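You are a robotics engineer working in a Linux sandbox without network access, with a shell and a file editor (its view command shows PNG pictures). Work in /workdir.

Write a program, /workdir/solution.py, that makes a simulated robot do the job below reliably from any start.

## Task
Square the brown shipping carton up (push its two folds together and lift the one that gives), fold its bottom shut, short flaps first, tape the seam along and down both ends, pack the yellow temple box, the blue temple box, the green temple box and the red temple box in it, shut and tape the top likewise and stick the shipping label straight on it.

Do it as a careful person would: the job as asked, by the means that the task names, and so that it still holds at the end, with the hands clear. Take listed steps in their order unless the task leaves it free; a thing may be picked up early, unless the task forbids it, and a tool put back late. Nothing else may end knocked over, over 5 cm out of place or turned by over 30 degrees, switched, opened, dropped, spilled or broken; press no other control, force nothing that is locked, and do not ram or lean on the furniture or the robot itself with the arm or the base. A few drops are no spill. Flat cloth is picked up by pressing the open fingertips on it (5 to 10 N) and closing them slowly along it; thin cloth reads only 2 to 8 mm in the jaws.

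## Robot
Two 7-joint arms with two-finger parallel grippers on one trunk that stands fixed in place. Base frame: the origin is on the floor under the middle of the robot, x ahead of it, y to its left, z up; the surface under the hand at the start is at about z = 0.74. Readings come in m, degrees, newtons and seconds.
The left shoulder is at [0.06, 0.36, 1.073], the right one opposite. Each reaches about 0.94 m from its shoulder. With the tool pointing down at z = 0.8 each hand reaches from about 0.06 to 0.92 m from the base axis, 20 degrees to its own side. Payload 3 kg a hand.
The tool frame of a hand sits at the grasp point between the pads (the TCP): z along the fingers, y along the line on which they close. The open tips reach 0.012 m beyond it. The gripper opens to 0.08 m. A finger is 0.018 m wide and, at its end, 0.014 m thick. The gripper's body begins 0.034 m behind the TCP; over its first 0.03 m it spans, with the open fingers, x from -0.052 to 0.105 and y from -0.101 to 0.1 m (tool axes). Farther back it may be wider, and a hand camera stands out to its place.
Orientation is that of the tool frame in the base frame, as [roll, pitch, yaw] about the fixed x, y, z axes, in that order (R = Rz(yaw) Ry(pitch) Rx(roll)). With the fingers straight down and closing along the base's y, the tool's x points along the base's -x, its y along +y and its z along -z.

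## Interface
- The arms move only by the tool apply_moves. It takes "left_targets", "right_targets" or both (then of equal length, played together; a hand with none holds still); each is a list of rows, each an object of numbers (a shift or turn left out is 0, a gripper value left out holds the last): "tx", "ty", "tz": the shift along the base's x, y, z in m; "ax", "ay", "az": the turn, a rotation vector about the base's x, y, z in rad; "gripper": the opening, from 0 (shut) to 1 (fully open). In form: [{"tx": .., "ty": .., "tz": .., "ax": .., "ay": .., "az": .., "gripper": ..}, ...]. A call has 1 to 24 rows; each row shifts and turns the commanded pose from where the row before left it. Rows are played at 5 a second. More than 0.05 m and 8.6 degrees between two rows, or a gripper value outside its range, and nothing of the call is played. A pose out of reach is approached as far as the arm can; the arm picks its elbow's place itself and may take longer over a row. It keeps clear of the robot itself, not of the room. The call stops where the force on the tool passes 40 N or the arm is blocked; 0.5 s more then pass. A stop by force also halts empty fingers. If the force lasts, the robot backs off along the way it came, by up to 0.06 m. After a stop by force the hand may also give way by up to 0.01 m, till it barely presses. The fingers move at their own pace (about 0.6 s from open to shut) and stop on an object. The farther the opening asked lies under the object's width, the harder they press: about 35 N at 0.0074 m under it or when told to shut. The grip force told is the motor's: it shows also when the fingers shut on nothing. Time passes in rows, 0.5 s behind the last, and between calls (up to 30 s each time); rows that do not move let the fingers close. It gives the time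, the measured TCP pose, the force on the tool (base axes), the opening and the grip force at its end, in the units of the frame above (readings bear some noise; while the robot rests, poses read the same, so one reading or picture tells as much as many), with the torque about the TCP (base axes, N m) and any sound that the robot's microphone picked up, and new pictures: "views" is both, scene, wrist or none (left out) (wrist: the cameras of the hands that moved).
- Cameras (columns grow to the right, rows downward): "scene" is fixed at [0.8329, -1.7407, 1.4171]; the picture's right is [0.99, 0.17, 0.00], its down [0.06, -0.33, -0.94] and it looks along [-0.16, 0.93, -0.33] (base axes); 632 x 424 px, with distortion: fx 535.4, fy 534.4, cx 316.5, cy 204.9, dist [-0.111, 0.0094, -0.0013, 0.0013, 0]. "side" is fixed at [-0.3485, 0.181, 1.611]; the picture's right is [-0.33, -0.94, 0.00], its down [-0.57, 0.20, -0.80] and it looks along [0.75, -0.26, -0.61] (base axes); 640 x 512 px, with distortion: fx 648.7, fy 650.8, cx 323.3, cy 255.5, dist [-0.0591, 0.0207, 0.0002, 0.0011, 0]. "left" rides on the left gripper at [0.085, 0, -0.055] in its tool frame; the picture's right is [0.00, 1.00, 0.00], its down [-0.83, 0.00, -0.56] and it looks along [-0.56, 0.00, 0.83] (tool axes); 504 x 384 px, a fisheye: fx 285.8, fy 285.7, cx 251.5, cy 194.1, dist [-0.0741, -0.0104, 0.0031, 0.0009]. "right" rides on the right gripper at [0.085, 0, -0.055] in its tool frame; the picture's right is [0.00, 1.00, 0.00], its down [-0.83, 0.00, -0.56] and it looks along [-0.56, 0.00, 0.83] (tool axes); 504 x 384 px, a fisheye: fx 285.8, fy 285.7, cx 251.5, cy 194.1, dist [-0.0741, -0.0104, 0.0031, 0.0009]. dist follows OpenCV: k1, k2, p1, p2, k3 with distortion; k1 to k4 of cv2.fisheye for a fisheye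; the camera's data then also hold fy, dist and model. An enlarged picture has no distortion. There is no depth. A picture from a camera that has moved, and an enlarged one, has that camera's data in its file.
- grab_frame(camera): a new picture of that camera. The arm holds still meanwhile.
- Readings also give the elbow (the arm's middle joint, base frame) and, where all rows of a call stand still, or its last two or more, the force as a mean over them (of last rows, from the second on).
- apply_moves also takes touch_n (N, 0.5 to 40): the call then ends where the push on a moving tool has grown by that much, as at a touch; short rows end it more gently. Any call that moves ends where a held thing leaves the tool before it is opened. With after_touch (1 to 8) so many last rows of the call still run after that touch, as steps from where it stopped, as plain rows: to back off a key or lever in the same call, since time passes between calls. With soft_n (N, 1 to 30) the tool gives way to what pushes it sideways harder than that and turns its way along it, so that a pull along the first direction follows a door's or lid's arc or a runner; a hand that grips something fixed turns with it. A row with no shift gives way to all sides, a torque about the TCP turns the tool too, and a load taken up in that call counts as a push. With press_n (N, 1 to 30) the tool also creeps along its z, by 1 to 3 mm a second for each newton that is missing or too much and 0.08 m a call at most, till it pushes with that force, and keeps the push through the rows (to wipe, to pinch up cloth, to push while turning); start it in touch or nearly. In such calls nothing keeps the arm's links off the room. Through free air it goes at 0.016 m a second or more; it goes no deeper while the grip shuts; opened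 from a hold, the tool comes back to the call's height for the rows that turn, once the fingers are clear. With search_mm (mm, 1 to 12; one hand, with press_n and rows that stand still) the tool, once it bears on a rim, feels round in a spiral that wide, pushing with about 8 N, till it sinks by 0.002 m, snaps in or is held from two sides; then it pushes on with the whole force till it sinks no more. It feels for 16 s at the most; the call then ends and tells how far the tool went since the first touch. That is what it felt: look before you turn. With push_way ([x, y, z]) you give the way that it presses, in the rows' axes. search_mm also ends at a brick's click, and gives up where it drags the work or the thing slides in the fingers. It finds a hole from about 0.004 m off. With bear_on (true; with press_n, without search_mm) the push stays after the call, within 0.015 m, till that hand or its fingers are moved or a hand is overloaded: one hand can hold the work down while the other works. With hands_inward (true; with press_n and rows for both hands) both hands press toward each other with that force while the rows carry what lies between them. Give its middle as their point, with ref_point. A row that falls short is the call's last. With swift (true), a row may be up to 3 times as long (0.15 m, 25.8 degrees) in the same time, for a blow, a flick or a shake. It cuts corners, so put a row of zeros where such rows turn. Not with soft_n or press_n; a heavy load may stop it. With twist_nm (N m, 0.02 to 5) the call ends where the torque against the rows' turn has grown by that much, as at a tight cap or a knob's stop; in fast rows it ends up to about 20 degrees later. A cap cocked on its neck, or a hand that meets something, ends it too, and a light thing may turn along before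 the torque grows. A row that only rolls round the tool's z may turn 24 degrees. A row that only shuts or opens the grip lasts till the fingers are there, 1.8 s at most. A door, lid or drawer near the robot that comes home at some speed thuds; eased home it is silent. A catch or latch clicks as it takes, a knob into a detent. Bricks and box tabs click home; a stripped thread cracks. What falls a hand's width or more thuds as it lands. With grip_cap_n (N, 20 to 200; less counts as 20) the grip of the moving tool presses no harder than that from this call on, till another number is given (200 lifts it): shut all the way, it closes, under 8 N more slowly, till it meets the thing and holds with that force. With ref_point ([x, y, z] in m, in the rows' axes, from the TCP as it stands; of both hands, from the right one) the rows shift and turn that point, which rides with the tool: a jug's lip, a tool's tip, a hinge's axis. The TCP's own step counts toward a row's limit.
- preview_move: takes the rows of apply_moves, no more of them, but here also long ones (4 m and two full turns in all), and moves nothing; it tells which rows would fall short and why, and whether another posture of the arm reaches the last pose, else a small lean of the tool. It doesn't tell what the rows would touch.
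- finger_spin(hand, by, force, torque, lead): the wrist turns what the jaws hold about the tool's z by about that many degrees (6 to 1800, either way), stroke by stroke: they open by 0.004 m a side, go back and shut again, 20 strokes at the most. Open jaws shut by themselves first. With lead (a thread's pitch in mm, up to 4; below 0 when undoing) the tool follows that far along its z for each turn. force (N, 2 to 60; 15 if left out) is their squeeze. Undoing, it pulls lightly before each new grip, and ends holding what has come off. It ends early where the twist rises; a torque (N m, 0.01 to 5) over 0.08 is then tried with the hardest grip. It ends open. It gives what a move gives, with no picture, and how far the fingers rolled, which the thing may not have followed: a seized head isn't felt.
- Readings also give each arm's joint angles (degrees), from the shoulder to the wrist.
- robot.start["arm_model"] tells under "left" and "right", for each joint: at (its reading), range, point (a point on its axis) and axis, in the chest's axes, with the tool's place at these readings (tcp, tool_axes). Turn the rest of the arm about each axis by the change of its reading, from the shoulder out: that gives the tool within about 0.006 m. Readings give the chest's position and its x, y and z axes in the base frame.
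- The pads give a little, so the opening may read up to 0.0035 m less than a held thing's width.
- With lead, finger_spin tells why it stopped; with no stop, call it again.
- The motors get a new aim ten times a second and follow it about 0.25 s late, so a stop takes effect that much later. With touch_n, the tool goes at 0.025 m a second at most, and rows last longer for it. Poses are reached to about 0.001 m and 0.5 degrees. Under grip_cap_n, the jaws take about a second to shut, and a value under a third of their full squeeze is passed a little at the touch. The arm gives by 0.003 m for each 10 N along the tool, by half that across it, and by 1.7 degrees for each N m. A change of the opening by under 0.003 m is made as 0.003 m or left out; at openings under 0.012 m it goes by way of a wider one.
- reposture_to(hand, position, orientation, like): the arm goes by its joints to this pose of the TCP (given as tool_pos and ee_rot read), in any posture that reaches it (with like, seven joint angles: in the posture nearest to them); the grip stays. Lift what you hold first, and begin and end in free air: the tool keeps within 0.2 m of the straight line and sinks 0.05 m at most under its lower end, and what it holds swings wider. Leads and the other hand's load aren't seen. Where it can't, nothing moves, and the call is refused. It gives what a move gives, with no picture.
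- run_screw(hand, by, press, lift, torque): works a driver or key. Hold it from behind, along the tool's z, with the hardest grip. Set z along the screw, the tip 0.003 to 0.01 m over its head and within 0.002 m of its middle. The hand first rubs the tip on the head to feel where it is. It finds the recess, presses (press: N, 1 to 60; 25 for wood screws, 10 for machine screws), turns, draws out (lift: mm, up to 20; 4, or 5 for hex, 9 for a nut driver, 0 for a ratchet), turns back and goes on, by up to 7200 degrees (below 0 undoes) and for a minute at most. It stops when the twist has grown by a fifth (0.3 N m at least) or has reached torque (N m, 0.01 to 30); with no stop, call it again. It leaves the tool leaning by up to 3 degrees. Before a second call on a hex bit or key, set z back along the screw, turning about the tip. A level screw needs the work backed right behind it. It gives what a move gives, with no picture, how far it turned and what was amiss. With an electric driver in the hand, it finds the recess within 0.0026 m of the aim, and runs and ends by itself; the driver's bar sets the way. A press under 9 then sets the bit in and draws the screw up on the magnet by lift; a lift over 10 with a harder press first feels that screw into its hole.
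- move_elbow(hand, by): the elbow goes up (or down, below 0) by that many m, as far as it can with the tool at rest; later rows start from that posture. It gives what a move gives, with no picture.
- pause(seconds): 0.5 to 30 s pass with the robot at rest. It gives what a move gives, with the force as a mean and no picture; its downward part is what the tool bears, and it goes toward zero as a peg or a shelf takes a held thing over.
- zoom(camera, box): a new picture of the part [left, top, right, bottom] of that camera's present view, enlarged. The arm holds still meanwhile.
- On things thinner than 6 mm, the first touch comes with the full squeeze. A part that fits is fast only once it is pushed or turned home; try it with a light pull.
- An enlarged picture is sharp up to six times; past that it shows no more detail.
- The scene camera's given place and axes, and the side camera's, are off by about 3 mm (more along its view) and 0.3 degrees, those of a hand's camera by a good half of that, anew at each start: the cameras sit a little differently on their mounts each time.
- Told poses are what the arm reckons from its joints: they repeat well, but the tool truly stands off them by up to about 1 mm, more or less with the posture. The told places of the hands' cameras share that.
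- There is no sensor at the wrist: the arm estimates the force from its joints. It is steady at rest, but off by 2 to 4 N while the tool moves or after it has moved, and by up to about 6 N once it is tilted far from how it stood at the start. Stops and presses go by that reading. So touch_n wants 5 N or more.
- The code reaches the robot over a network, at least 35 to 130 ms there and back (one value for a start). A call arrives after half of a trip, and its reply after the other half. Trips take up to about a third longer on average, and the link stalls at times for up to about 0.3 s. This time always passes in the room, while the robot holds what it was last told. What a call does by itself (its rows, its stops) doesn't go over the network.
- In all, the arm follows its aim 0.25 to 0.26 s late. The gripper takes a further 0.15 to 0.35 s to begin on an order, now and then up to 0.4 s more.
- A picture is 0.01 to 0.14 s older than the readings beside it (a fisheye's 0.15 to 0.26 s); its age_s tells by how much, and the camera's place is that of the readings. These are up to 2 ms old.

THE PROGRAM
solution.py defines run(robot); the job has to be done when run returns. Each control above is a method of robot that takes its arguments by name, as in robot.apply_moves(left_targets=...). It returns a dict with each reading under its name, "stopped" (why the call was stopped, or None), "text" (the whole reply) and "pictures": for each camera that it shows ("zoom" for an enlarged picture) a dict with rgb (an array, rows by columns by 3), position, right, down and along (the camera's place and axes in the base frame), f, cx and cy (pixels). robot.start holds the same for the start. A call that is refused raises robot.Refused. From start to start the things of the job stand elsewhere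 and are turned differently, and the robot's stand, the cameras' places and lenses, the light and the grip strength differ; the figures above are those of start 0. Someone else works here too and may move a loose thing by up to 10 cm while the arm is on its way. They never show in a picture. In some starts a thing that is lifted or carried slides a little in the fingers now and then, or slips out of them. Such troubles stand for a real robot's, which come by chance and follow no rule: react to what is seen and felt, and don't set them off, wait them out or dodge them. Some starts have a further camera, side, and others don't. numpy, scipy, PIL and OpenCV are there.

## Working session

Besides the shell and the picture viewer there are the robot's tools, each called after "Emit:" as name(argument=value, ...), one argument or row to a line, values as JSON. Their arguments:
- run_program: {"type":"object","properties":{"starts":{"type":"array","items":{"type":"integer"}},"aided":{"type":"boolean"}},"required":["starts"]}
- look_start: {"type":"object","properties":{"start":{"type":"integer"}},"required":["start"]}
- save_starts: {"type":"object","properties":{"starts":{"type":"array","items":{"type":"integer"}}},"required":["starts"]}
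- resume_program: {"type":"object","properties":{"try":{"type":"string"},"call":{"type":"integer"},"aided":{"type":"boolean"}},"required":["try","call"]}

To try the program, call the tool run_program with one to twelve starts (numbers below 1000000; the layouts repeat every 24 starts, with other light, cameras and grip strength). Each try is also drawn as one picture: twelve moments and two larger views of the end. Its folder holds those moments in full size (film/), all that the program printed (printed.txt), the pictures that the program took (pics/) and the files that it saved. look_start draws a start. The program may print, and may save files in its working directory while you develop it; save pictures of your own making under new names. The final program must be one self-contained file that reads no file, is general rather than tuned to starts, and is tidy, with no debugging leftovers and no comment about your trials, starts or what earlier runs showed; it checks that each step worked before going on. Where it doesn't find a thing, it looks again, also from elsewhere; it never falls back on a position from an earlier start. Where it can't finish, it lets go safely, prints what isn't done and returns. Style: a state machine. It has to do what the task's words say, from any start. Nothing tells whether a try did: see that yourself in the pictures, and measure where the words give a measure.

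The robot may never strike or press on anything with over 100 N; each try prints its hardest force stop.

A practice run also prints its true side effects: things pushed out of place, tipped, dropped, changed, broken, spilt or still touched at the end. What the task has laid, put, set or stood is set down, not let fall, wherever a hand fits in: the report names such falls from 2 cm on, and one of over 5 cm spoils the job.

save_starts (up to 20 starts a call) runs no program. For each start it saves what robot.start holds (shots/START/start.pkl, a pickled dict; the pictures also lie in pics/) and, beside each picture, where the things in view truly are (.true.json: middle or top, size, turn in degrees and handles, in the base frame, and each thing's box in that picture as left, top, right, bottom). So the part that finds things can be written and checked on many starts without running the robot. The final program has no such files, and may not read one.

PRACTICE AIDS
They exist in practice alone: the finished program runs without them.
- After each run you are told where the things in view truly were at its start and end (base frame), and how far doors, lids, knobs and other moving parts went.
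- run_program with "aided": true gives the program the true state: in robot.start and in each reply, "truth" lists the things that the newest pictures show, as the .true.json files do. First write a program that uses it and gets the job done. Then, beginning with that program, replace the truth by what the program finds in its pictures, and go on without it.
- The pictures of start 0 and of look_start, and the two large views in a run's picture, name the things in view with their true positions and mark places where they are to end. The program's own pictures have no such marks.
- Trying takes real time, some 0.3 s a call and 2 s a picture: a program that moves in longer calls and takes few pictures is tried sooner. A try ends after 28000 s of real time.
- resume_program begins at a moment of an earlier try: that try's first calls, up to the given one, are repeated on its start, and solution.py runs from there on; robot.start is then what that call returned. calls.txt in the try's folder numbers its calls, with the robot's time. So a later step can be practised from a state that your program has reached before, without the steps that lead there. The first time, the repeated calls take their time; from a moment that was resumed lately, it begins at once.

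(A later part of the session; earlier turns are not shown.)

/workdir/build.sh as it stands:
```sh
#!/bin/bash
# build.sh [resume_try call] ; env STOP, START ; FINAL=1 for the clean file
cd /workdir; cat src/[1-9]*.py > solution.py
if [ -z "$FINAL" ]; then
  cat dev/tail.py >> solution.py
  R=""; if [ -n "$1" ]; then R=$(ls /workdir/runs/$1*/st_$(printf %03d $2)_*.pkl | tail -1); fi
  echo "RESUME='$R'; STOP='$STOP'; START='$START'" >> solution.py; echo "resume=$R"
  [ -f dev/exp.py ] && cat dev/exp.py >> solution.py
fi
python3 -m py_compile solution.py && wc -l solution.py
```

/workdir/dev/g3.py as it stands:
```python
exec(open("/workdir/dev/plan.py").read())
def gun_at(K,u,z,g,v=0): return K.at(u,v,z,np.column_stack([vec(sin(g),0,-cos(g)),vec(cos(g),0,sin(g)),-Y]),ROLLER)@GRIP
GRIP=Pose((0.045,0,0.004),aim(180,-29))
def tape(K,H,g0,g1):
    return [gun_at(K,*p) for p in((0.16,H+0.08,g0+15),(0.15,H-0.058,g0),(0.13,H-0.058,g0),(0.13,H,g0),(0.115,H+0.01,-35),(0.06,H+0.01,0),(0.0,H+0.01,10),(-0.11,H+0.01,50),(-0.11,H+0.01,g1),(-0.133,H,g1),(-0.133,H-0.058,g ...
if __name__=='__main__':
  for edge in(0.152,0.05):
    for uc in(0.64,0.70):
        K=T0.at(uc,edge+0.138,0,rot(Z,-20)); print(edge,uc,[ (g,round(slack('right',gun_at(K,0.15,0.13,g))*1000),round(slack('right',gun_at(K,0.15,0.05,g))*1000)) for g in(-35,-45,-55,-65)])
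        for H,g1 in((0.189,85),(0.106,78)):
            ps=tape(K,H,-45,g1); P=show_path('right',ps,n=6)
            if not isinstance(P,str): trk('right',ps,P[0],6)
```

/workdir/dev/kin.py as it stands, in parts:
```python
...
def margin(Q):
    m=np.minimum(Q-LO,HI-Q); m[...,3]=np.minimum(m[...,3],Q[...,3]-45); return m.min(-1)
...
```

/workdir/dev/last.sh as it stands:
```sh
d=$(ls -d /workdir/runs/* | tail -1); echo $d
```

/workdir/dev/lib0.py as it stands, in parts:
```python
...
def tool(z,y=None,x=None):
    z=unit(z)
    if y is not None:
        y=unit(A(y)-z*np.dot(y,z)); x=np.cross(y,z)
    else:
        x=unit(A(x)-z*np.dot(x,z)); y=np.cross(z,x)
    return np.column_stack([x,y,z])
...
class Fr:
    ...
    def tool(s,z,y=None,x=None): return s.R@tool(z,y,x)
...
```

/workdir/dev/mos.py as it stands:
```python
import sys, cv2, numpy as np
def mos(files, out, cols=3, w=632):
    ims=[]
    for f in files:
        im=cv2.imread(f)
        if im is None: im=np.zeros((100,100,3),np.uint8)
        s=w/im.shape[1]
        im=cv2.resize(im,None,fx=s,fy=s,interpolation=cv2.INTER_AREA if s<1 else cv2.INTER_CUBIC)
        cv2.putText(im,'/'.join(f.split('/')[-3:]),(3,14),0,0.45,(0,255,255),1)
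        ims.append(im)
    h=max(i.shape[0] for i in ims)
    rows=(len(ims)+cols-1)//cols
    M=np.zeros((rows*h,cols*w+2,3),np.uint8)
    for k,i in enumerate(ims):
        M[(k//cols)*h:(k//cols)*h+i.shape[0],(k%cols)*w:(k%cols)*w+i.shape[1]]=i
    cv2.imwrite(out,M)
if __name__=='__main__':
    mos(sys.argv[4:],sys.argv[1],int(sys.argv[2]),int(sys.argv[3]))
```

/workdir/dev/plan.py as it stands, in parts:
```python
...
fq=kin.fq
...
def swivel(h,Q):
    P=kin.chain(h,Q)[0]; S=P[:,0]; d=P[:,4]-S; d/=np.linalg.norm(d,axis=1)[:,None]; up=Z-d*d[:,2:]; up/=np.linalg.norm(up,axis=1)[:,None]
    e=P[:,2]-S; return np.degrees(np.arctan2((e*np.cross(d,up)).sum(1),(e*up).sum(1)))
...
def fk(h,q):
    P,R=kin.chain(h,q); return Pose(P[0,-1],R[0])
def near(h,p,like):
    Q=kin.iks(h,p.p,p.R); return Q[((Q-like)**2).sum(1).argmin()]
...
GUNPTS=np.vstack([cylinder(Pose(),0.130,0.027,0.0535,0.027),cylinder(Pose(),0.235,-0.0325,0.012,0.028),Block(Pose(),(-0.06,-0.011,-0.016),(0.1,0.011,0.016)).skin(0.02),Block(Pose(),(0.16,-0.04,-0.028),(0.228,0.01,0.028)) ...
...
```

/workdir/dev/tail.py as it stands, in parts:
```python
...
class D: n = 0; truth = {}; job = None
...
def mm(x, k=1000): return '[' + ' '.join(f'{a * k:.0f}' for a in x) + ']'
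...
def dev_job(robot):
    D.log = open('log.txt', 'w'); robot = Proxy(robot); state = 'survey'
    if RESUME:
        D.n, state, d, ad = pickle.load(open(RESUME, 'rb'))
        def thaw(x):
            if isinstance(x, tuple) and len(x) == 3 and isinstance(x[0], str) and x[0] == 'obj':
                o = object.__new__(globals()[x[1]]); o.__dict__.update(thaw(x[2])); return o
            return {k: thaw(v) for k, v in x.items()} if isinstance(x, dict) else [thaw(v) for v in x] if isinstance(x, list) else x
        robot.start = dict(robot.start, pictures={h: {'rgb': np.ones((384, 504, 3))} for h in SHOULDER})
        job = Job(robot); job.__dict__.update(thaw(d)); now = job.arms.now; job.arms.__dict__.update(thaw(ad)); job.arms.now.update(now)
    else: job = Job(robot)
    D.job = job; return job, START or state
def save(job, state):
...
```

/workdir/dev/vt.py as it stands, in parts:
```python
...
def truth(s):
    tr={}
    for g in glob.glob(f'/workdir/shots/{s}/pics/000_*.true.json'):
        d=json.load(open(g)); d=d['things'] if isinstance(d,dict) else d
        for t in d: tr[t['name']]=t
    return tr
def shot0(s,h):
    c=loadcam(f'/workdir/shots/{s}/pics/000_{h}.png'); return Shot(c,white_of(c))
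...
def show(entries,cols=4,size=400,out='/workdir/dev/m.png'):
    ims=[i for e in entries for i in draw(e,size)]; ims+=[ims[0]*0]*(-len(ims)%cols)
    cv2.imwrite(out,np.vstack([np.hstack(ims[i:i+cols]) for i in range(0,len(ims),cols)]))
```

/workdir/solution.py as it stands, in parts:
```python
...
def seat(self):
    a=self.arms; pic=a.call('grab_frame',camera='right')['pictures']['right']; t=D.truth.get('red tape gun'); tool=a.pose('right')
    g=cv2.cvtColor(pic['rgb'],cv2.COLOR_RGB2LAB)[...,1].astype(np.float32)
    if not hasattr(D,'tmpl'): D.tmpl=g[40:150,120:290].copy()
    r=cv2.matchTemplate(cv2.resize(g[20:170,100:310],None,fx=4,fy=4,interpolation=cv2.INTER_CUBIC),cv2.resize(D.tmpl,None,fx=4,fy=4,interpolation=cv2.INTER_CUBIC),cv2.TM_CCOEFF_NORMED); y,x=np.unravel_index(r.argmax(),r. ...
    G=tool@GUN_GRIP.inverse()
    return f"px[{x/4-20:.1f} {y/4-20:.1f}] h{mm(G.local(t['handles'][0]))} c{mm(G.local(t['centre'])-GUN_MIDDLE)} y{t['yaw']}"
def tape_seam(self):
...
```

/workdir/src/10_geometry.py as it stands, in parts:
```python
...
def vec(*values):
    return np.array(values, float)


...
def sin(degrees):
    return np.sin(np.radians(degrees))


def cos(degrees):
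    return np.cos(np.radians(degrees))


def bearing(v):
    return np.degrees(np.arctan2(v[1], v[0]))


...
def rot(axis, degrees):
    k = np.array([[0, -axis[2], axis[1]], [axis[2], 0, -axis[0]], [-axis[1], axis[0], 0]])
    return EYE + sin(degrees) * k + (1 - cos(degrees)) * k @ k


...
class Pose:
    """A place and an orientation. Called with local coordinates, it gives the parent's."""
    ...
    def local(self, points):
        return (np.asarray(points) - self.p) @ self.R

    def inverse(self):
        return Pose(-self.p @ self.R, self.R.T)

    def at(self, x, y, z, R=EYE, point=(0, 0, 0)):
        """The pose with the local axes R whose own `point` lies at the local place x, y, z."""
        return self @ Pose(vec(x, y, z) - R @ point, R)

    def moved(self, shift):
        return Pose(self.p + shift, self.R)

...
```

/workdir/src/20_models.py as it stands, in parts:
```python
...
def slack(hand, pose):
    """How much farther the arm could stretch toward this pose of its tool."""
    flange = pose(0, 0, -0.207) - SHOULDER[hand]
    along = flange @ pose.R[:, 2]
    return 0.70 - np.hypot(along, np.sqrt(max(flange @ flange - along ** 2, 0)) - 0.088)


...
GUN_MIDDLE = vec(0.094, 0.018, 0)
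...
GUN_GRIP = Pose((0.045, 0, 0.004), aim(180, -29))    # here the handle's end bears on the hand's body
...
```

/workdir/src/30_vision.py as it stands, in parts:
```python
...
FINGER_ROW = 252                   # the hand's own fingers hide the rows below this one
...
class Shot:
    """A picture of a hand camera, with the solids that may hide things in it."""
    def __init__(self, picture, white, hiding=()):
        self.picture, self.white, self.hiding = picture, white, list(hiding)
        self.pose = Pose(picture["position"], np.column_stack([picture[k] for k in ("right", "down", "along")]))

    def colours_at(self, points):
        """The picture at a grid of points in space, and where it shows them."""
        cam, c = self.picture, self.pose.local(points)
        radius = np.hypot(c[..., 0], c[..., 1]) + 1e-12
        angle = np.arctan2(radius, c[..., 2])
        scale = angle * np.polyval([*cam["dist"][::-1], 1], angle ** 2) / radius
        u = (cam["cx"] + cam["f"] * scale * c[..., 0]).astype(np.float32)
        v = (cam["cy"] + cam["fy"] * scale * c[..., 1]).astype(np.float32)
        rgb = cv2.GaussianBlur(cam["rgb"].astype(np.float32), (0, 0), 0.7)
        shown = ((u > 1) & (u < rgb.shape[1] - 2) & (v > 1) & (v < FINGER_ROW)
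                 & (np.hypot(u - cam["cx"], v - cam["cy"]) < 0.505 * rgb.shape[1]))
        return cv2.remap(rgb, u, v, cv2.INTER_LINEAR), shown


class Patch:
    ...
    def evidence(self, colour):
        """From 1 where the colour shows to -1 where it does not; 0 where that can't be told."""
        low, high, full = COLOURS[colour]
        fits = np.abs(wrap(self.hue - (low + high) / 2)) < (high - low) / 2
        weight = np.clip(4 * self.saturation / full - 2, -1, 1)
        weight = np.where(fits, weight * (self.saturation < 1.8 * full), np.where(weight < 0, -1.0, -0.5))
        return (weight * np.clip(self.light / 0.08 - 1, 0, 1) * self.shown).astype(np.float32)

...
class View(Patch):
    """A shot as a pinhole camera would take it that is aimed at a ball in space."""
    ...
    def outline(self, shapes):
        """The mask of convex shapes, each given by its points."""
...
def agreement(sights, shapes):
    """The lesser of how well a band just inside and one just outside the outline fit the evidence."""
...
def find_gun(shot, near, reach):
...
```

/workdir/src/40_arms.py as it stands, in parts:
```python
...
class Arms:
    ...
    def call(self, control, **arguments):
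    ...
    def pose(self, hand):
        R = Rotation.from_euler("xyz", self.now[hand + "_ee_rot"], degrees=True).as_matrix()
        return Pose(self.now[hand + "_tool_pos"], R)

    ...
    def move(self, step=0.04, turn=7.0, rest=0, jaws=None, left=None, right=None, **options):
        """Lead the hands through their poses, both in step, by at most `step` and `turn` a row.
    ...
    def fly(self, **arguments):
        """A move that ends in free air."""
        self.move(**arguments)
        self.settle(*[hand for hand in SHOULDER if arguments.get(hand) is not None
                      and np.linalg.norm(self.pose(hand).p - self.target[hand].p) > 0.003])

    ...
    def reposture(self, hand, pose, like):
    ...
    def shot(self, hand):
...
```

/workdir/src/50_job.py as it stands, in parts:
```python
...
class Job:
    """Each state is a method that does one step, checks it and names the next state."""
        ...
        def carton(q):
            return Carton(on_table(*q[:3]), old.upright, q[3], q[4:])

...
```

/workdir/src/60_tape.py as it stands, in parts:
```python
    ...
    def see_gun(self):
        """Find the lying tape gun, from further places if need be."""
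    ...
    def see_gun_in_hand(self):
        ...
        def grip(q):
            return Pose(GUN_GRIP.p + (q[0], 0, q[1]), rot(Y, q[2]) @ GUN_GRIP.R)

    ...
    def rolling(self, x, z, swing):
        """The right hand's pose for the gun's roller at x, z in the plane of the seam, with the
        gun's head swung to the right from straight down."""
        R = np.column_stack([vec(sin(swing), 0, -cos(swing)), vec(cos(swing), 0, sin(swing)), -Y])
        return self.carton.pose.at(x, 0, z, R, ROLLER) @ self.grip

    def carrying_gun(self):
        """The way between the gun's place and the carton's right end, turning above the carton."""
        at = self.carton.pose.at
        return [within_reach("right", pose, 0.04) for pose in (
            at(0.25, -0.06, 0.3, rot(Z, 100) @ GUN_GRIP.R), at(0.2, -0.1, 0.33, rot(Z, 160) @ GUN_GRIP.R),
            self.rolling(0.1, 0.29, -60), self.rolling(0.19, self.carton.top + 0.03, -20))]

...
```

Emit:
resume_program(
  try="044_start3",
  call=89,
  aided=true,
)

```text
start 3: the program ran to its end; ended at 220 s after 34 calls; force stops 0; side effects: ship carton back bottom is still touched; ship carton front bottom is still touched; ship gun is still touched; picture: runs/046_start3/film.png
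truly, at the start (base frame, m): brown shipping carton middle [0.645, -0.168, 0.742], turned -45.0 degrees; yellow temple box middle [0.457, -0.094, 0.757], turned 47.0 degrees; brown shipping carton inside top [0.613, -0.2, 0.828], turned -45.0 degrees; blue temple box middle [0.401, -0.038, 0.757], turned 43.0 degrees; green temple box middle [0.564, 0.012, 0.757], turned 46.0 degrees; red temple box middle [0.507, 0.068, 0.757], turned 43.0 degrees; shipping label middle [0.634, 0.139, 0.815], turned -45.0 degrees; label feeder middle [0.653, 0.158, 0.777], turned -45.0 degrees; brown shipping carton left bottom flap middle [0.556, -0.207, 0.749], turned to 0.0 degrees (shut 90.0, open 0.0); brown shipping carton front bottom flap middle [0.578, -0.235, 0.742], turned to 0.0 degrees (shut 90.0, open 0.0); brown shipping carton left wall middle [0.62, -0.144, 0.749], turned to 2.0 degrees (shut 90.0, open 0.0); brown shipping carton back bottom flap middle [0.699, -0.355, 0.752], turned to 0.0 degrees (shut 90.0, open 0.0); brown shipping carton left top flap middle [0.684, -0.08, 0.749], turned to 0.0 degrees (shut 90.0, open 0.0); brown shipping carton front top flap middle [0.711, -0.102, 0.742], turned to 0.0 degrees (shut 90.0, open 0.0); brown shipping carton right bottom flap middle [0.726, -0.377, 0.745], turned to -0.0 degrees (shut 90.0, open 0.0); brown shipping carton back wall middle [0.765, -0.289, 0.752], turned to 178.0 degrees (shut 90.0, open 0.0)
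truly, at the end (base frame, m): brown shipping carton middle [0.552, -0.26, 0.876], turned -56.0 degrees; yellow temple box middle [0.457, -0.094, 0.757], turned 47.0 degrees; brown shipping carton inside top [0.624, -0.212, 0.921], turned -56.0 degrees; blue temple box middle [0.401, -0.038, 0.757], turned 43.0 degrees; green temple box middle [0.564, 0.012, 0.757], turned 46.0 degrees; red temple box middle [0.507, 0.068, 0.757], turned 43.0 degrees; shipping label middle [0.634, 0.139, 0.815], turned -45.0 degrees; brown shipping carton left bottom flap middle [0.581, -0.15, 0.923], turned to 90.0 degrees (shut 90.0, open 0.0); brown shipping carton left wall middle [0.558, -0.113, 0.876], turned to 87.8 degrees (shut 90.0, open 0.0); red tape gun middle [0.655, -0.289, 1.088], turned -77.0 degrees; brown shipping carton front bottom flap middle [0.588, -0.236, 0.927], turned to 90.3 degrees (shut 90.0, open 0.0); brown shipping carton back bottom flap middle [0.664, -0.193, 0.927], turned to 90.3 degrees (shut 90.0, open 0.0); brown shipping carton back wall middle [0.7, -0.169, 0.876], turned to 92.2 degrees (shut 90.0, open 0.0); brown shipping carton left top flap middle [0.558, -0.112, 0.786], turned to -1.1 degrees (shut 90.0, open 0.0); brown shipping carton right bottom flap middle [0.671, -0.279, 0.923], turned to 90.0 degrees (shut 90.0, open 0.0); brown shipping carton front top flap middle [0.551, -0.26, 0.783], turned to -1.2 degrees (shut 90.0, open 0.0)
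truly, parts that move: brown shipping carton left bottom flap turns from 90 (shut) to 0 (open) degrees: 0 at the start, 0 to 90 on the way, 90 at the end; brown shipping carton front bottom flap turns from 90 (shut) to 0 (open) degrees: 0 at the start, 0 to 90.3 on the way, 90.3 at the end; brown shipping carton left wall turns from 90 (shut) to 0 (open) degrees: 2 at the start, 2 to 87.8 on the way, 87.8 at the end; brown shipping carton back bottom flap turns from 90 (shut) to 0 (open) degrees: 0 at the start, 0 to 90.3 on the way, 90.3 at the end; brown shipping carton left top flap turns from 90 (shut) to 0 (open) degrees: 0 at the start, -1.1 to 0 on the way, -1.1 at the end; brown shipping carton front top flap turns from 90 (shut) to 0 (open) degrees: 0 at the start, -1.4 to 0 on the way, -1.2 at the end; brown shipping carton right bottom flap turns from 90 (shut) to 0 (open) degrees: -0 at the start, -0 to 90 on the way, 90 at the end; brown shipping carton back wall turns from 90 (shut) to 0 (open) degrees: 178 at the start, 92.2 to 178 on the way, 92.2 at the end
89 tape_seam t=192 real=0
91 [142 134] 10 F [12 5 -42] M [-20 8 -23] w22.0  px[0.0 0.0] h[8 0 -4] c[7 -0 1] y-94.0 cart[-0 6] 3.5
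93 [138 134] 10 F [8 17 -35] M [-21 14 -20] w22.0  px[0.0 0.0] h[7 -0 -4] c[7 -0 1] y-94.0 cart[-0 6] 3.5
95 [136 134] 10 F [12 24 -36] M [-28 13 -25] w22.0  px[0.0 0.0] h[8 0 -4] c[8 -1 2] y-94.0 cart[-0 6] 3.5
97 [134 134] 10 F [14 17 -42] M [-14 7 -13] w22.0  px[0.0 0.0] h[7 0 -4] c[7 -1 1] y-94.0 cart[-0 6] 3.5
99 [132 134] 10 F [27 27 -55] M [-12 -21 -15] w22.0  px[0.0 0.0] h[7 -0 -4] c[7 -1 1] y-92.0 cart[-0 6] 3.5
101 [130 134] 10 F [37 31 -49] M [-17 -34 -8] w22.0  px[-0.8 0.2] h[8 -0 -4] c[7 -1 1] y-91.0 cart[-0 6] 3.5
103 [130 159] 10 F [40 15 -50] M [-21 -34 -25] w22.0  px[-1.0 0.2] h[8 -0 -5] c[8 -0 1] y-91.0 cart[-0 6] 3.5
105 [130 187] 10 F [43 3 -50] M [-17 -45 -16] w22.0  px[-1.2 0.2] h[7 -0 -4] c[7 -1 1] y-91.0 cart[-0 6] 3.5
109 [129 193] 10 F [30 11 -55] M [-8 -39 -31] w22.0  px[-1.2 0.2] h[8 0 -4] c[7 -0 1] y-92.0 cart[-0 6] 3.5
111 [126 196] 10 F [26 10 -53] M [6 -56 -37] w22.0  px[-1.5 0.5] h[8 -0 -4] c[7 -0 1] y-91.0 cart[-0 6] 3.5
113 [124 197] 10 F [39 6 -33] M [-1 -63 -28] w22.0  px[-2.5 0.8] h[9 0 -4] c[7 0 1] y-90.0 cart[-0 6] 3.5
115 [110 197] 10 F [49 8 1] M [9 -91 -5] w23.0  px[-20.0 5.0] h[8 -2 -4] c[7 2 1] y-83.0 cart[-0 6] 3.5
117 [90 197] 15 F [35 8 21] M [-11 -90 -15] w24.4  px[-20.0 5.2] h[9 -5 -4] c[6 6 1] y-78.0 cart[-0 6] 3.5
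119 [70 197] 20 F [3 -1 28] M [-2 -65 -25] w25.3  px[-20.0 -10.8] h[10 -6 -6] c[5 8 2] y-77.0 cart[-0 6] 3.5
123 end x real=53
```

```bash
cd /workdir; d=$(sh dev/last.sh); python3 dev/mos.py dev/m.png 2 600 $d/pics/*zoom.png $(ls $d/pics/*right.png | head -1)
```

```text
(no output)
```

View /workdir/dev/m.png

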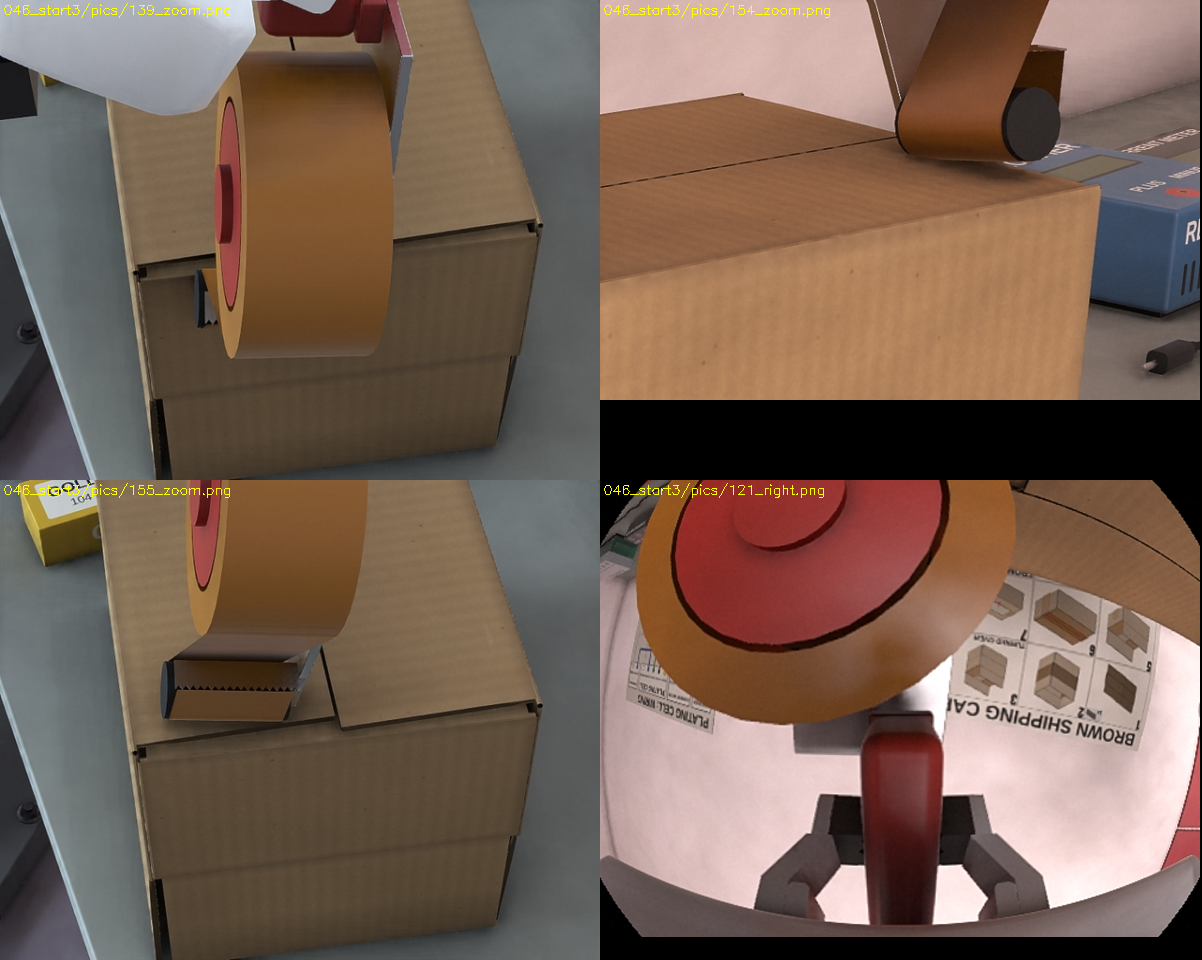

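```bash
cd /workdir
ls runs/044_start3/pics/*right.png | tail -5; python3 dev/mos.py dev/m.png 3 504 $(ls runs/044_start3/pics/*right.png | tail -2) runs/046_start3/pics/121_right.png; python3 - <<'E'
exec(open('/workdir/dev/vt.py').read())
for s in (0,3,5): print({k:v for k,v in truth(s).get('red tape gun',{}).items() if k!='box'})
E
ls runs/044_start3/pics/ | tail -12; sed -n '/^8[0-9] /p' runs/044_start3/log.txt | cut -c1-150
```

```text
runs/044_start3/pics/080_right.png
runs/044_start3/pics/098_right.png
runs/044_start3/pics/105_right.png
runs/044_start3/pics/107_right.png
runs/044_start3/pics/112_right.png
{}
{}
{}
105_right.json
105_right.png
107_right.json
107_right.png
112_right.json
112_right.png
123_scene.json
123_scene.png
125_scene.json
125_scene.png
133_scene.json
133_scene.png
80 grab_frame t=None   
81 reposture_to t=169.7 r[884 -463 863] F[0 -1 -1] w79.9 q[18 68 -46 65 78 51 110]  
82 grab_frame t=None   
83 apply_moves t=172.9 r[884 -465 773] F[-1 -2 1] w50.0 q[14 77 -41 58 80 46 108]  
84 apply_moves t=174.7 r[884 -465 774] F[-1 -0 2] w22.0 q[13 77 -41 58 80 46 108]  
85 apply_moves t=177.3 r[866 -474 873] F[1 -0 -4] w22.0 q[19 64 -46 71 77 51 106]  
86 grab_frame t=None   
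87 apply_moves t=183.6 r[732 -460 1091] F[1 1 -4] w22.0 q[17 24 -44 102 83 77 -35]  
88 apply_moves t=185.8 r[762 -469 1127] F[2 0 -8] w22.0 q[22 22 -46 101 84 63 -82]  
89 reposture_to t=192.3 r[730 -413 1140] F[2 -0 -5] w22.0 q[-85 70 94 116 -70 27 -1]  
```

View /workdir/dev/m.png

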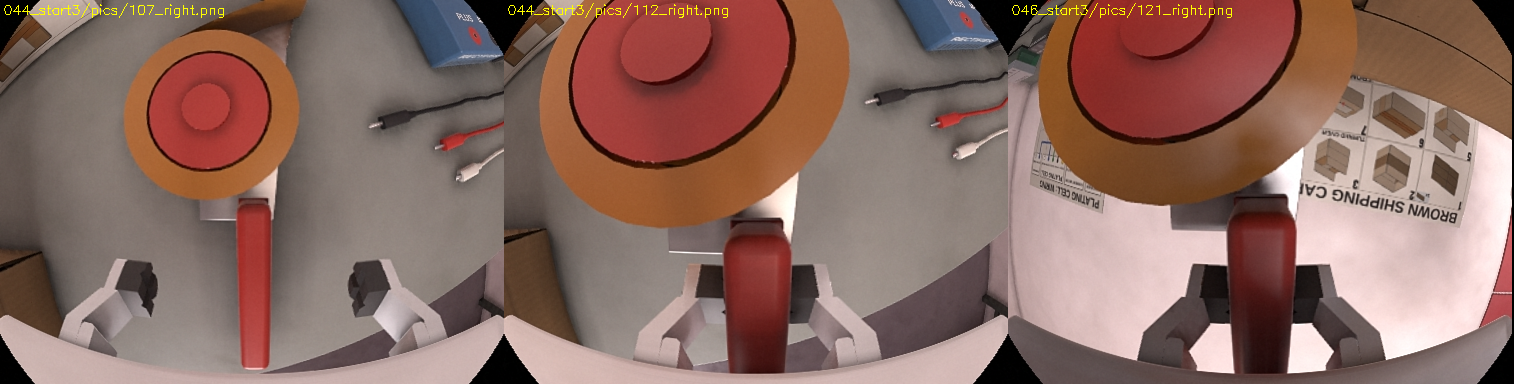

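```bash
cd /workdir; cat > dev/exp.py <<'E'
def seat(self,tag):
    a=self.arms; pic=a.call('grab_frame',camera='right')['pictures']['right']; t=D.truth.get('red tape gun'); tool=a.pose('right')
    G=tool@GUN_GRIP.inverse(); pickle.dump((pic,tool.p,tool.R,t),open(f'seat_{tag}.pkl','wb'))
    print(tag,f"h{mm(G.local(t['handles'][0]))} c{mm(G.local(t['centre'])-GUN_MIDDLE)}",{k:v for k,v in t.items() if k not in('box','name','n')})
def tk(self):
    arms=self.arms; gun=self.see_gun(); grip = gun @ GUN_GRIP
    arms.reposture("right", grip.moved(Z * 0.09), (10, 66, -35, 65, 75, 48, 95))
    seat(self,'0')
    self.gun = gun = find_gun(arms.shot("right"), gun(GUN_MIDDLE), 0.25); grip = gun @ GUN_GRIP
    arms.move(right=[grip.moved(Z * 0.03), grip], jaws={"right": 0.05}, step=0.015)
    seat(self,'1'); arms.grip(right=0); seat(self,'2')
    arms.move(right=[grip.moved(Z * 0.02), grip.moved(Z * 0.1 - gun.R[:, 0] * 0.02)], step=0.015, rest=1)
    seat(self,'3'); self.see_gun_in_hand()
    for i,p in enumerate(self.carrying_gun()):
        arms.fly(right=p,turn=8,rest=1); seat(self,f'c{i}')
    arms.reposture("right", self.rolling(0.19, self.carton.top + 0.02, 0), (-84, 70, 91, 115, -85, 22, 20)); seat(self,'4')
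    arms.move(right=self.rolling(0.17,0.134,10),step=0.02,rest=1); seat(self,'5')
    return 'x'
Job.take_gun = tk
E
python3 - <<'E'
import pickle
n,st,d,ad=pickle.load(open('/workdir/runs/044_start3/st_086_bring_gun.pkl','rb')); 
n2,st2,d2,ad2=pickle.load(open('/workdir/runs/044_start3/st_072_take_gun.pkl','rb')); d2['gun']=d['gun']
ad2['target']['right']=ad['target']['right']
pickle.dump((80,'take_gun',d2,ad2),open('/workdir/runs/044_start3/st_080_take_gun.pkl','wb'))
E
sed -i 's/    D.job = job; return job, START or state/    for h in SHOULDER:\n        if np.linalg.norm(job.arms.pose(h).p - job.arms.target[h].p) > 0.02: job.arms.settle(h)\n    D.job = job; return job, START or state/' dev/tail.py; ./build.sh 044 80
```

```text
resume=/workdir/runs/044_start3/st_080_take_gun.pkl
1177 solution.py
```

Emit:
resume_program(
  try="044_start3",
  call=79,
  aided=true,
)

```text
start 3: the program ran to its end; ended at 198 s after 24 calls; force stops 0; side effects: ship carton back bottom is still touched; ship carton front bottom is still touched; ship gun is still touched; picture: runs/047_start3/film.png
truly, at the start (base frame, m): brown shipping carton middle [0.645, -0.168, 0.742], turned -45.0 degrees; yellow temple box middle [0.457, -0.094, 0.757], turned 47.0 degrees; brown shipping carton inside top [0.613, -0.2, 0.828], turned -45.0 degrees; blue temple box middle [0.401, -0.038, 0.757], turned 43.0 degrees; green temple box middle [0.564, 0.012, 0.757], turned 46.0 degrees; red temple box middle [0.507, 0.068, 0.757], turned 43.0 degrees; shipping label middle [0.634, 0.139, 0.815], turned -45.0 degrees; label feeder middle [0.653, 0.158, 0.777], turned -45.0 degrees; brown shipping carton left bottom flap middle [0.556, -0.207, 0.749], turned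 to 0.0 degrees (shut 90.0, open 0.0); brown shipping carton front bottom flap middle [0.578, -0.235, 0.742], turned to 0.0 degrees (shut 90.0, open 0.0); brown shipping carton left wall middle [0.62, -0.144, 0.749], turned to 2.0 degrees (shut 90.0, open 0.0); brown shipping carton back bottom flap middle [0.699, -0.355, 0.752], turned to 0.0 degrees (shut 90.0, open 0.0); brown shipping carton left top flap middle [0.684, -0.08, 0.749], turned to 0.0 degrees (shut 90.0, open 0.0); brown shipping carton front top flap middle [0.711, -0.102, 0.742], turned to 0.0 degrees (shut 90.0, open 0.0); brown shipping carton right bottom flap middle [0.726, -0.377, 0.745], turned to -0.0 degrees (shut 90.0, open 0.0); brown shipping carton back wall middle [0.765, -0.289, 0.752], turned to 178.0 degrees (shut 90.0, open 0.0)
truly, at the end (base frame, m): brown shipping carton middle [0.548, -0.262, 0.876], turned -59.0 degrees; yellow temple box middle [0.457, -0.094, 0.757], turned 47.0 degrees; brown shipping carton inside top [0.622, -0.216, 0.921], turned -59.0 degrees; blue temple box middle [0.401, -0.038, 0.757], turned 43.0 degrees; green temple box middle [0.564, 0.012, 0.757], turned 46.0 degrees; red temple box middle [0.507, 0.068, 0.757], turned 43.0 degrees; shipping label middle [0.634, 0.139, 0.815], turned -45.0 degrees; brown shipping carton left bottom flap middle [0.582, -0.153, 0.923], turned to 90.0 degrees (shut 90.0, open 0.0); brown shipping carton left wall middle [0.561, -0.115, 0.876], turned to 87.8 degrees (shut 90.0, open 0.0); red tape gun middle [0.717, -0.388, 1.023], turned -83.0 degrees; brown shipping carton front bottom flap middle [0.585, -0.239, 0.927], turned to 90.3 degrees (shut 90.0, open 0.0); brown shipping carton back bottom flap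 middle [0.663, -0.199, 0.927], turned to 90.3 degrees (shut 90.0, open 0.0); brown shipping carton back wall middle [0.7, -0.177, 0.876], turned to 92.2 degrees (shut 90.0, open 0.0); brown shipping carton left top flap middle [0.56, -0.114, 0.786], turned to -1.1 degrees (shut 90.0, open 0.0); brown shipping carton right bottom flap middle [0.666, -0.285, 0.923], turned to 90.0 degrees (shut 90.0, open 0.0); brown shipping carton right wall middle [0.688, -0.323, 0.876], turned to 87.8 degrees (shut 90.0, open 0.0)
truly, parts that move: brown shipping carton left bottom flap turns from 90 (shut) to 0 (open) degrees: 0 at the start, -0.3 to 130.6 on the way, 90 at the end; brown shipping carton front bottom flap turns from 90 (shut) to 0 (open) degrees: 0 at the start, -1.4 to 90.3 on the way, 90.3 at the end; brown shipping carton left wall turns from 90 (shut) to 0 (open) degrees: 2 at the start, 2 to 131.1 on the way, 87.8 at the end; brown shipping carton back bottom flap turns from 90 (shut) to 0 (open) degrees: 0 at the start, -1.4 to 90.3 on the way, 90.3 at the end; brown shipping carton left top flap turns from 90 (shut) to 0 (open) degrees: 0 at the start, -1.3 to 0 on the way, -1.1 at the end; brown shipping carton front top flap turns from 90 (shut) to 0 (open) degrees: 0 at the start, -2.7 to 1.7 on the way, -1.7 at the end; brown shipping carton right bottom flap turns from 90 (shut) to 0 (open) degrees: -0 at the start, -0.1 to 131.6 on the way, 90 at the end; brown shipping carton back wall turns from 90 (shut) to 0 (open) degrees: 178 at the start, 48.9 to 178 on the way, 92.2 at the end
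80 take_gun t=166 real=0
  82 gun y25 moved[-23 23 0] slack17 s0.51 
0 h[-1 -4 -90] c[-2 -2 -90] {'centre': [0.918, -0.428, 0.769], 'size': [0.307, 0.125, 0.058], 'yaw': 27.0, 'tilt': 0, 'foot_top_z': [0.74, 0.798], 'handles': [[0.843, -0.486, 0.769]]}
1 h[-1 -1 -0] c[-2 -0 0] {'centre': [0.918, -0.428, 0.769], 'size': [0.307, 0.125, 0.058], 'yaw': 27.0, 'tilt': 0, 'foot_top_z': [0.74, 0.798], 'handles': [[0.843, -0.486, 0.769]]}
2 h[-2 0 -0] c[-3 -0 -0] {'centre': [0.918, -0.428, 0.769], 'size': [0.307, 0.125, 0.058], 'yaw': 26.0, 'tilt': 0, 'foot_top_z': [0.74, 0.798], 'handles': [[0.842, -0.485, 0.769]]}
3 h[-2 0 0] c[-3 -1 -1] {'centre': [0.9, -0.437, 0.867], 'size': [0.307, 0.125, 0.058], 'yaw': 26.0, 'tilt': 2, 'foot_top_z': [0.833, 0.9], 'handles': [[0.824, -0.494, 0.869]]}
  92 inhand d[1 0 0] piv-2.6 s0.61 w22.0 grip22 err h[-1 0 -2] c[-1 -1 1]
c0 h[-3 -0 1] c[-3 -0 -2] {'centre': [0.72, -0.423, 1.034], 'size': [0.307, 0.125, 0.058], 'yaw': 40.0, 'tilt': 1, 'foot_top_z': [1.001, 1.067], 'handles': [[0.66, -0.497, 1.036]]}
c1 h[-3 0 1] c[-3 -1 -1] {'centre': [0.611, -0.401, 1.065], 'size': [0.307, 0.125, 0.058], 'yaw': 101.0, 'tilt': 1, 'foot_top_z': [1.032, 1.098], 'handles': [[0.645, -0.49, 1.067]]}
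c2 h[-2 0 1] c[-3 -0 -1] {'centre': [0.745, -0.436, 1.057], 'size': [0.307, 0.125, 0.058], 'yaw': 122.0, 'tilt': 89, 'foot_top_z': [0.926, 1.188], 'handles': [[0.784, -0.497, 1.119]]}
c3 h[-2 1 1] c[-3 -0 -2] {'centre': [0.764, -0.467, 1.076], 'size': [0.307, 0.125, 0.058], 'yaw': 124.0, 'tilt': 89, 'foot_top_z': [0.909, 1.242], 'handles': [[0.774, -0.48, 1.169]]}
4 h[-2 0 -2] c[-3 -1 1] {'centre': [0.74, -0.428, 1.092], 'size': [0.307, 0.125, 0.058], 'yaw': -151.0, 'tilt': 86, 'foot_top_z': [0.936, 1.247], 'handles': [[0.738, -0.41, 1.185]]}
5 h[-2 0 -1] c[-3 -1 1] {'centre': [0.717, -0.388, 1.023], 'size': [0.307, 0.125, 0.058], 'yaw': -83.0, 'tilt': 86, 'foot_top_z': [0.859, 1.186], 'handles': [[0.706, -0.357, 1.112]]}
104 end x real=59
```

```bash
cd /workdir; cat > dev/g9.py <<'E'
exec(open("/workdir/dev/g3.py").read().split("if __name__")[0])
GI=GRIP.inverse()
def sweep(q0,q1,K):
    Q=np.linspace(q0,q1,21); ps=[fk('right',q) for q in Q]
    dev=max(np.linalg.norm(p.p-(ps[0].p+(ps[-1].p-ps[0].p)*i/20)) for i,p in enumerate(ps))
    pts=np.vstack([(p@GI)(GUNPTS) for p in ps]); k=K.local(pts); up=min((p@GI).R[2,2] for p in ps)
    return f"dev{dev*1000:.0f} box{mm(k.min(0))}{mm(k.max(0))} n_up{up:.2f}"
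def mm(x,k=1000): return '[' + ' '.join(f'{a * k:.0f}' for a in x) + ']'
if __name__=='__main__':
  K=T0.at(0.6,0.283,0,rot(Z,-15))
  print(sweep(vec(22,22,-46,101,84,63,-82),vec(-85,70,94,116,-70,27,-1),K))
  for name,p in (('a',K.at(0.25,-0.06,0.3,rot(Z,100)@GRIP.R)),('b',K.at(0.2,-0.1,0.33,rot(Z,160)@GRIP.R)),('c',gun_at(K,0.1,0.29,-60)),('d',gun_at(K,0.19,0.22,-20)),('e',gun_at(K,0.19,0.21,0))):
    Q=kin.iks('right',p.p,p.R); Q=Q[(Q[:,1]>0)&(np.abs(Q[:,0])<110)]; sw=swivel('right',Q); o=np.argsort(sw); Q,sw=Q[o],sw[o]
    print(name,mm(K.local(p.p)))
    for s in(-60,-30,0,30,60): print('   ',s,' '.join(sorted({fq(np.round(q/10)*10) for q in Q[np.abs(sw-s)<1.5]})[:4]))
E
python3 dev/g9.py
```

```text
dev414 box[15 -264 -111][330 95 509] n_up0.06
a [250 -60 300]
    -60 
    -30 [50 30 -70 110 70 60 90]
    0 [-10 10 -0 110 40 40 100] [-20 10 0 110 30 40 100]
    30 
    60 [-90 60 90 110 -50 50 -200] [-90 60 90 110 -50 50 -210]
b [200 -100 330]
    -60 [50 50 -90 100 70 110 30]
    -30 [40 30 -70 100 50 90 40]
    0 [-20 10 -0 100 30 80 60] [-20 10 10 100 20 80 60]
    30 [-70 30 70 100 0 80 70] [-80 30 70 100 -0 80 70]
    60 [-80 60 90 100 -30 80 90]
c [281 -4 357]
    -60 [30 60 -80 100 130 110 -50]
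    -30 [20 40 -50 100 110 90 -60]
    0 
    30 [-70 40 60 100 60 50 -50]
    60 [-80 60 80 100 20 40 -30]
d [286 -4 387]
    -60 [40 60 -90 100 120 90 -80]
    -30 
    0 [-20 20 0 100 80 50 -80]
    30 [-70 30 70 110 50 30 -70]
    60 [-80 60 80 110 -10 20 -40] [-80 60 90 110 -10 20 -30] [-80 60 90 110 -10 20 -40]
e [223 -4 400]
    -60 [60 60 -100 120 120 80 -90]
    -30 [60 30 -90 120 100 60 -100]
    0 
    30 [-60 40 50 80 -150 -30 110] [-80 30 80 120 50 10 -90] [-80 30 90 120 40 10 -80] [-80 30 90 120 50 10 -80]
    60 [-90 60 90 120 -50 10 -10]
```

```bash
cd /workdir; cat > dev/g10.py <<'E'
exec(open("/workdir/dev/g9.py").read().split("if __name__=='__main__':\n  K=")[0])
for edge,uc in((0.15,0.6),(0.05,0.63),(0.15,0.67)):
  K=T0.at(uc,edge+0.133,0,rot(Z,-15)); print(edge,uc)
  way=[(K.at(0.27,-0.04,0.28,rot(Z,100)@GRIP.R),(30,35,-55,95,70,55,95)),(K.at(0.24,-0.08,0.33,rot(Z,125)@GRIP.R),(-15,10,0,105,35,55,85)),(K.at(0.24,-0.08,0.33,rot(Z,160)@GRIP.R),(-65,30,60,100,0,80,70)),(gun_at(K,0.13,0.27,-60),(-80,55,80,100,25,42,-30)),(gun_at(K,0.18,0.21,-20),(-82,65,88,110,-20,22,-30)),(gun_at(K,0.19,0.21,2),(-84,68,90,116,-80,20,10))]
  q=vec(19,64,-46,71,77,51,106)
  for p,like in way:
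    n=near('right',p,vec(*like)); print('  ',fq(n),f"m{kin.margin(n[None])[0]:.0f} s{slack('right',p)*1000:.0f}",sweep(q,n,K)); q=n
E
python3 dev/g10.py
```

```text
0.15 0.6
   [35 30 -57 105 62 57 89] m30 s159 dev31 box[175 -145 95][394 283 304] n_up1.00
   [-20 12 3 107 32 62 82] m37 s153 dev41 box[116 -172 223][309 165 354] n_up1.00
   [-63 34 57 90 -0 80 72] m45 s87 dev46 box[55 -172 249][342 106 354] n_up1.00
   [-76 62 76 96 24 42 -35] m37 s111 dev32 box[43 -130 217][407 33 399] n_up-0.00
   [-83 63 86 110 -20 22 -29] m36 s165 dev16 box[118 -36 192][407 28 480] n_up-0.00
   [-86 72 93 116 -76 24 1] m27 s222 dev4 box[166 -33 192][325 29 506] n_up-0.00
0.05 0.63
   [29 28 -61 108 62 62 80] m39 s170 dev38 box[175 -145 95][341 372 304] n_up1.00
   [-25 10 -3 108 32 67 73] m46 s157 dev39 box[116 -172 226][309 165 354] n_up1.00
   [-73 31 57 92 0 84 63] m47 s93 dev46 box[57 -172 249][342 106 354] n_up1.00
   [-86 62 75 95 22 52 -36] m37 s107 dev32 box[47 -130 215][407 32 399] n_up-0.00
   [-96 68 90 112 -20 31 -35] m31 s171 dev19 box[118 -35 189][407 28 480] n_up-0.00
   [-99 80 98 122 -69 31 -13] m19 s240 dev7 box[166 -33 188][325 29 506] n_up-0.00
0.15 0.67
   [21 40 -52 89 64 64 90] m29 s97 dev13 box[175 -145 95][326 265 304] n_up1.00
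   [-21 23 0 90 31 68 82] m37 s91 dev38 box[116 -172 227][309 165 354] n_up1.00
   [-52 46 51 68 -6 90 72] m23 s26 dev48 box[47 -172 258][342 107 354] n_up1.00
   [-66 67 70 75 19 52 -31] m30 s45 dev32 box[43 -130 217][407 33 399] n_up-0.00
   [-76 67 84 94 -20 31 -33] m32 s102 dev17 box[118 -34 191][407 28 480] n_up-0.00
   [-80 77 93 105 -69 29 -11] m22 s163 dev8 box[167 -33 187][325 29 506] n_up-0.00
```

```bash
cd /workdir; python3 - <<'E'
s=open('src/30_vision.py').read()
s=s.replace("self.picture, self.white, self.hiding = picture, white, list(hiding)\n","self.picture, self.white, self.hiding, self.last_row = picture, white, list(hiding), FINGER_ROW\n").replace("(v < FINGER_ROW)","(v < self.last_row)")
open('src/30_vision.py','w').write(s)
E
cat > dev/v1.py <<'E'
exec(open('/workdir/dev/vt.py').read())
def load(tag):
    pic,p,R,t=pickle.load(open(f'/workdir/runs/047_start3/seat_{tag}.pkl','rb')); s=Shot(pic,WH); s.last_row=360; return s,Pose(p,R),t
WH=shot0(3,'right').white
def red(pose,m):
    x,y,r,h,front,half,top,rr=m
    ring=[(sg*(half-rr+rr*cos(t)),top-rr+rr*sin(t),t) for t in(0,30,60,90) for sg in(-1,1)]
    return [pose([(a if a<0 else front-rr+rr*cos(t),c,n) for c,n,t in ring for a in(-0.06,1)]+[(a,c,-0.012) for a in(-0.06,front) for c in(-half,half)]),
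            pose([(x+r*cos(a),y+r*sin(a),h) for a in range(0,360,10)])]
S=[]
for tag in '012':
    s,tool,t=load(tag); h=np.array(t['handles'][0]); c=np.array(t['centre']); g=Pose(h,rot(Z,bearing(c-h)-bearing(GUN_MIDDLE)))
    if tag=='2': g=tool@GUN_GRIP.inverse()@Pose((-0.002,0,0))
    v=View(s,g(0.085,0.01,0.02),0.095 if tag=='0' else 0.08); S.append((v,v.evidence('red'),g))
import scipy.optimize as so
m0=vec(0.13,0.027,0.037,0.025,0.065,0.011,0.016,0.005)
def cost(m):
    o=0
    for k,(v,w,g) in enumerate(S):
        d=m[8+3*k:11+3*k]; mask=v.outline(red(g.at(d[0],d[1],0,rot(Z,d[2]*500)),m[:8])); o+=w[mask>0].sum()-1e8*(d**2).sum()
    return -o
x=np.r_[m0,np.zeros(9)]; rng=np.random.default_rng(0); C=np.eye(17)*0.002**2
for it in range(90):
    P=rng.multivariate_normal(x,C,100); c=np.array([cost(p) for p in P]); E=P[np.argsort(c)[:25]]; C=0.6*C+0.4*(E-x).T@(E-x)/25; x=E.mean(0)
print(x[:8],x[8:])
show([([(v,w)],red(g.at(*x[8+3*k:10+3*k],0,rot(Z,x[10+3*k]*500)),x[:8]),(0,agreement([(v,w)],red(g.at(*x[8+3*k:10+3*k],0,rot(Z,x[10+3*k]*500)),x[:8])))) for k,(v,w,g) in enumerate(S)],3,500)
E
python3 dev/v1.py
```

```text
[0.1315 0.0268 0.0364 0.0229 0.0696 0.0109 0.0128 0.0077] [ 0.0001  0.0015 -0.0003  0.0001  0.0002 -0.0001 -0.0002  0.      0.0002]
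```

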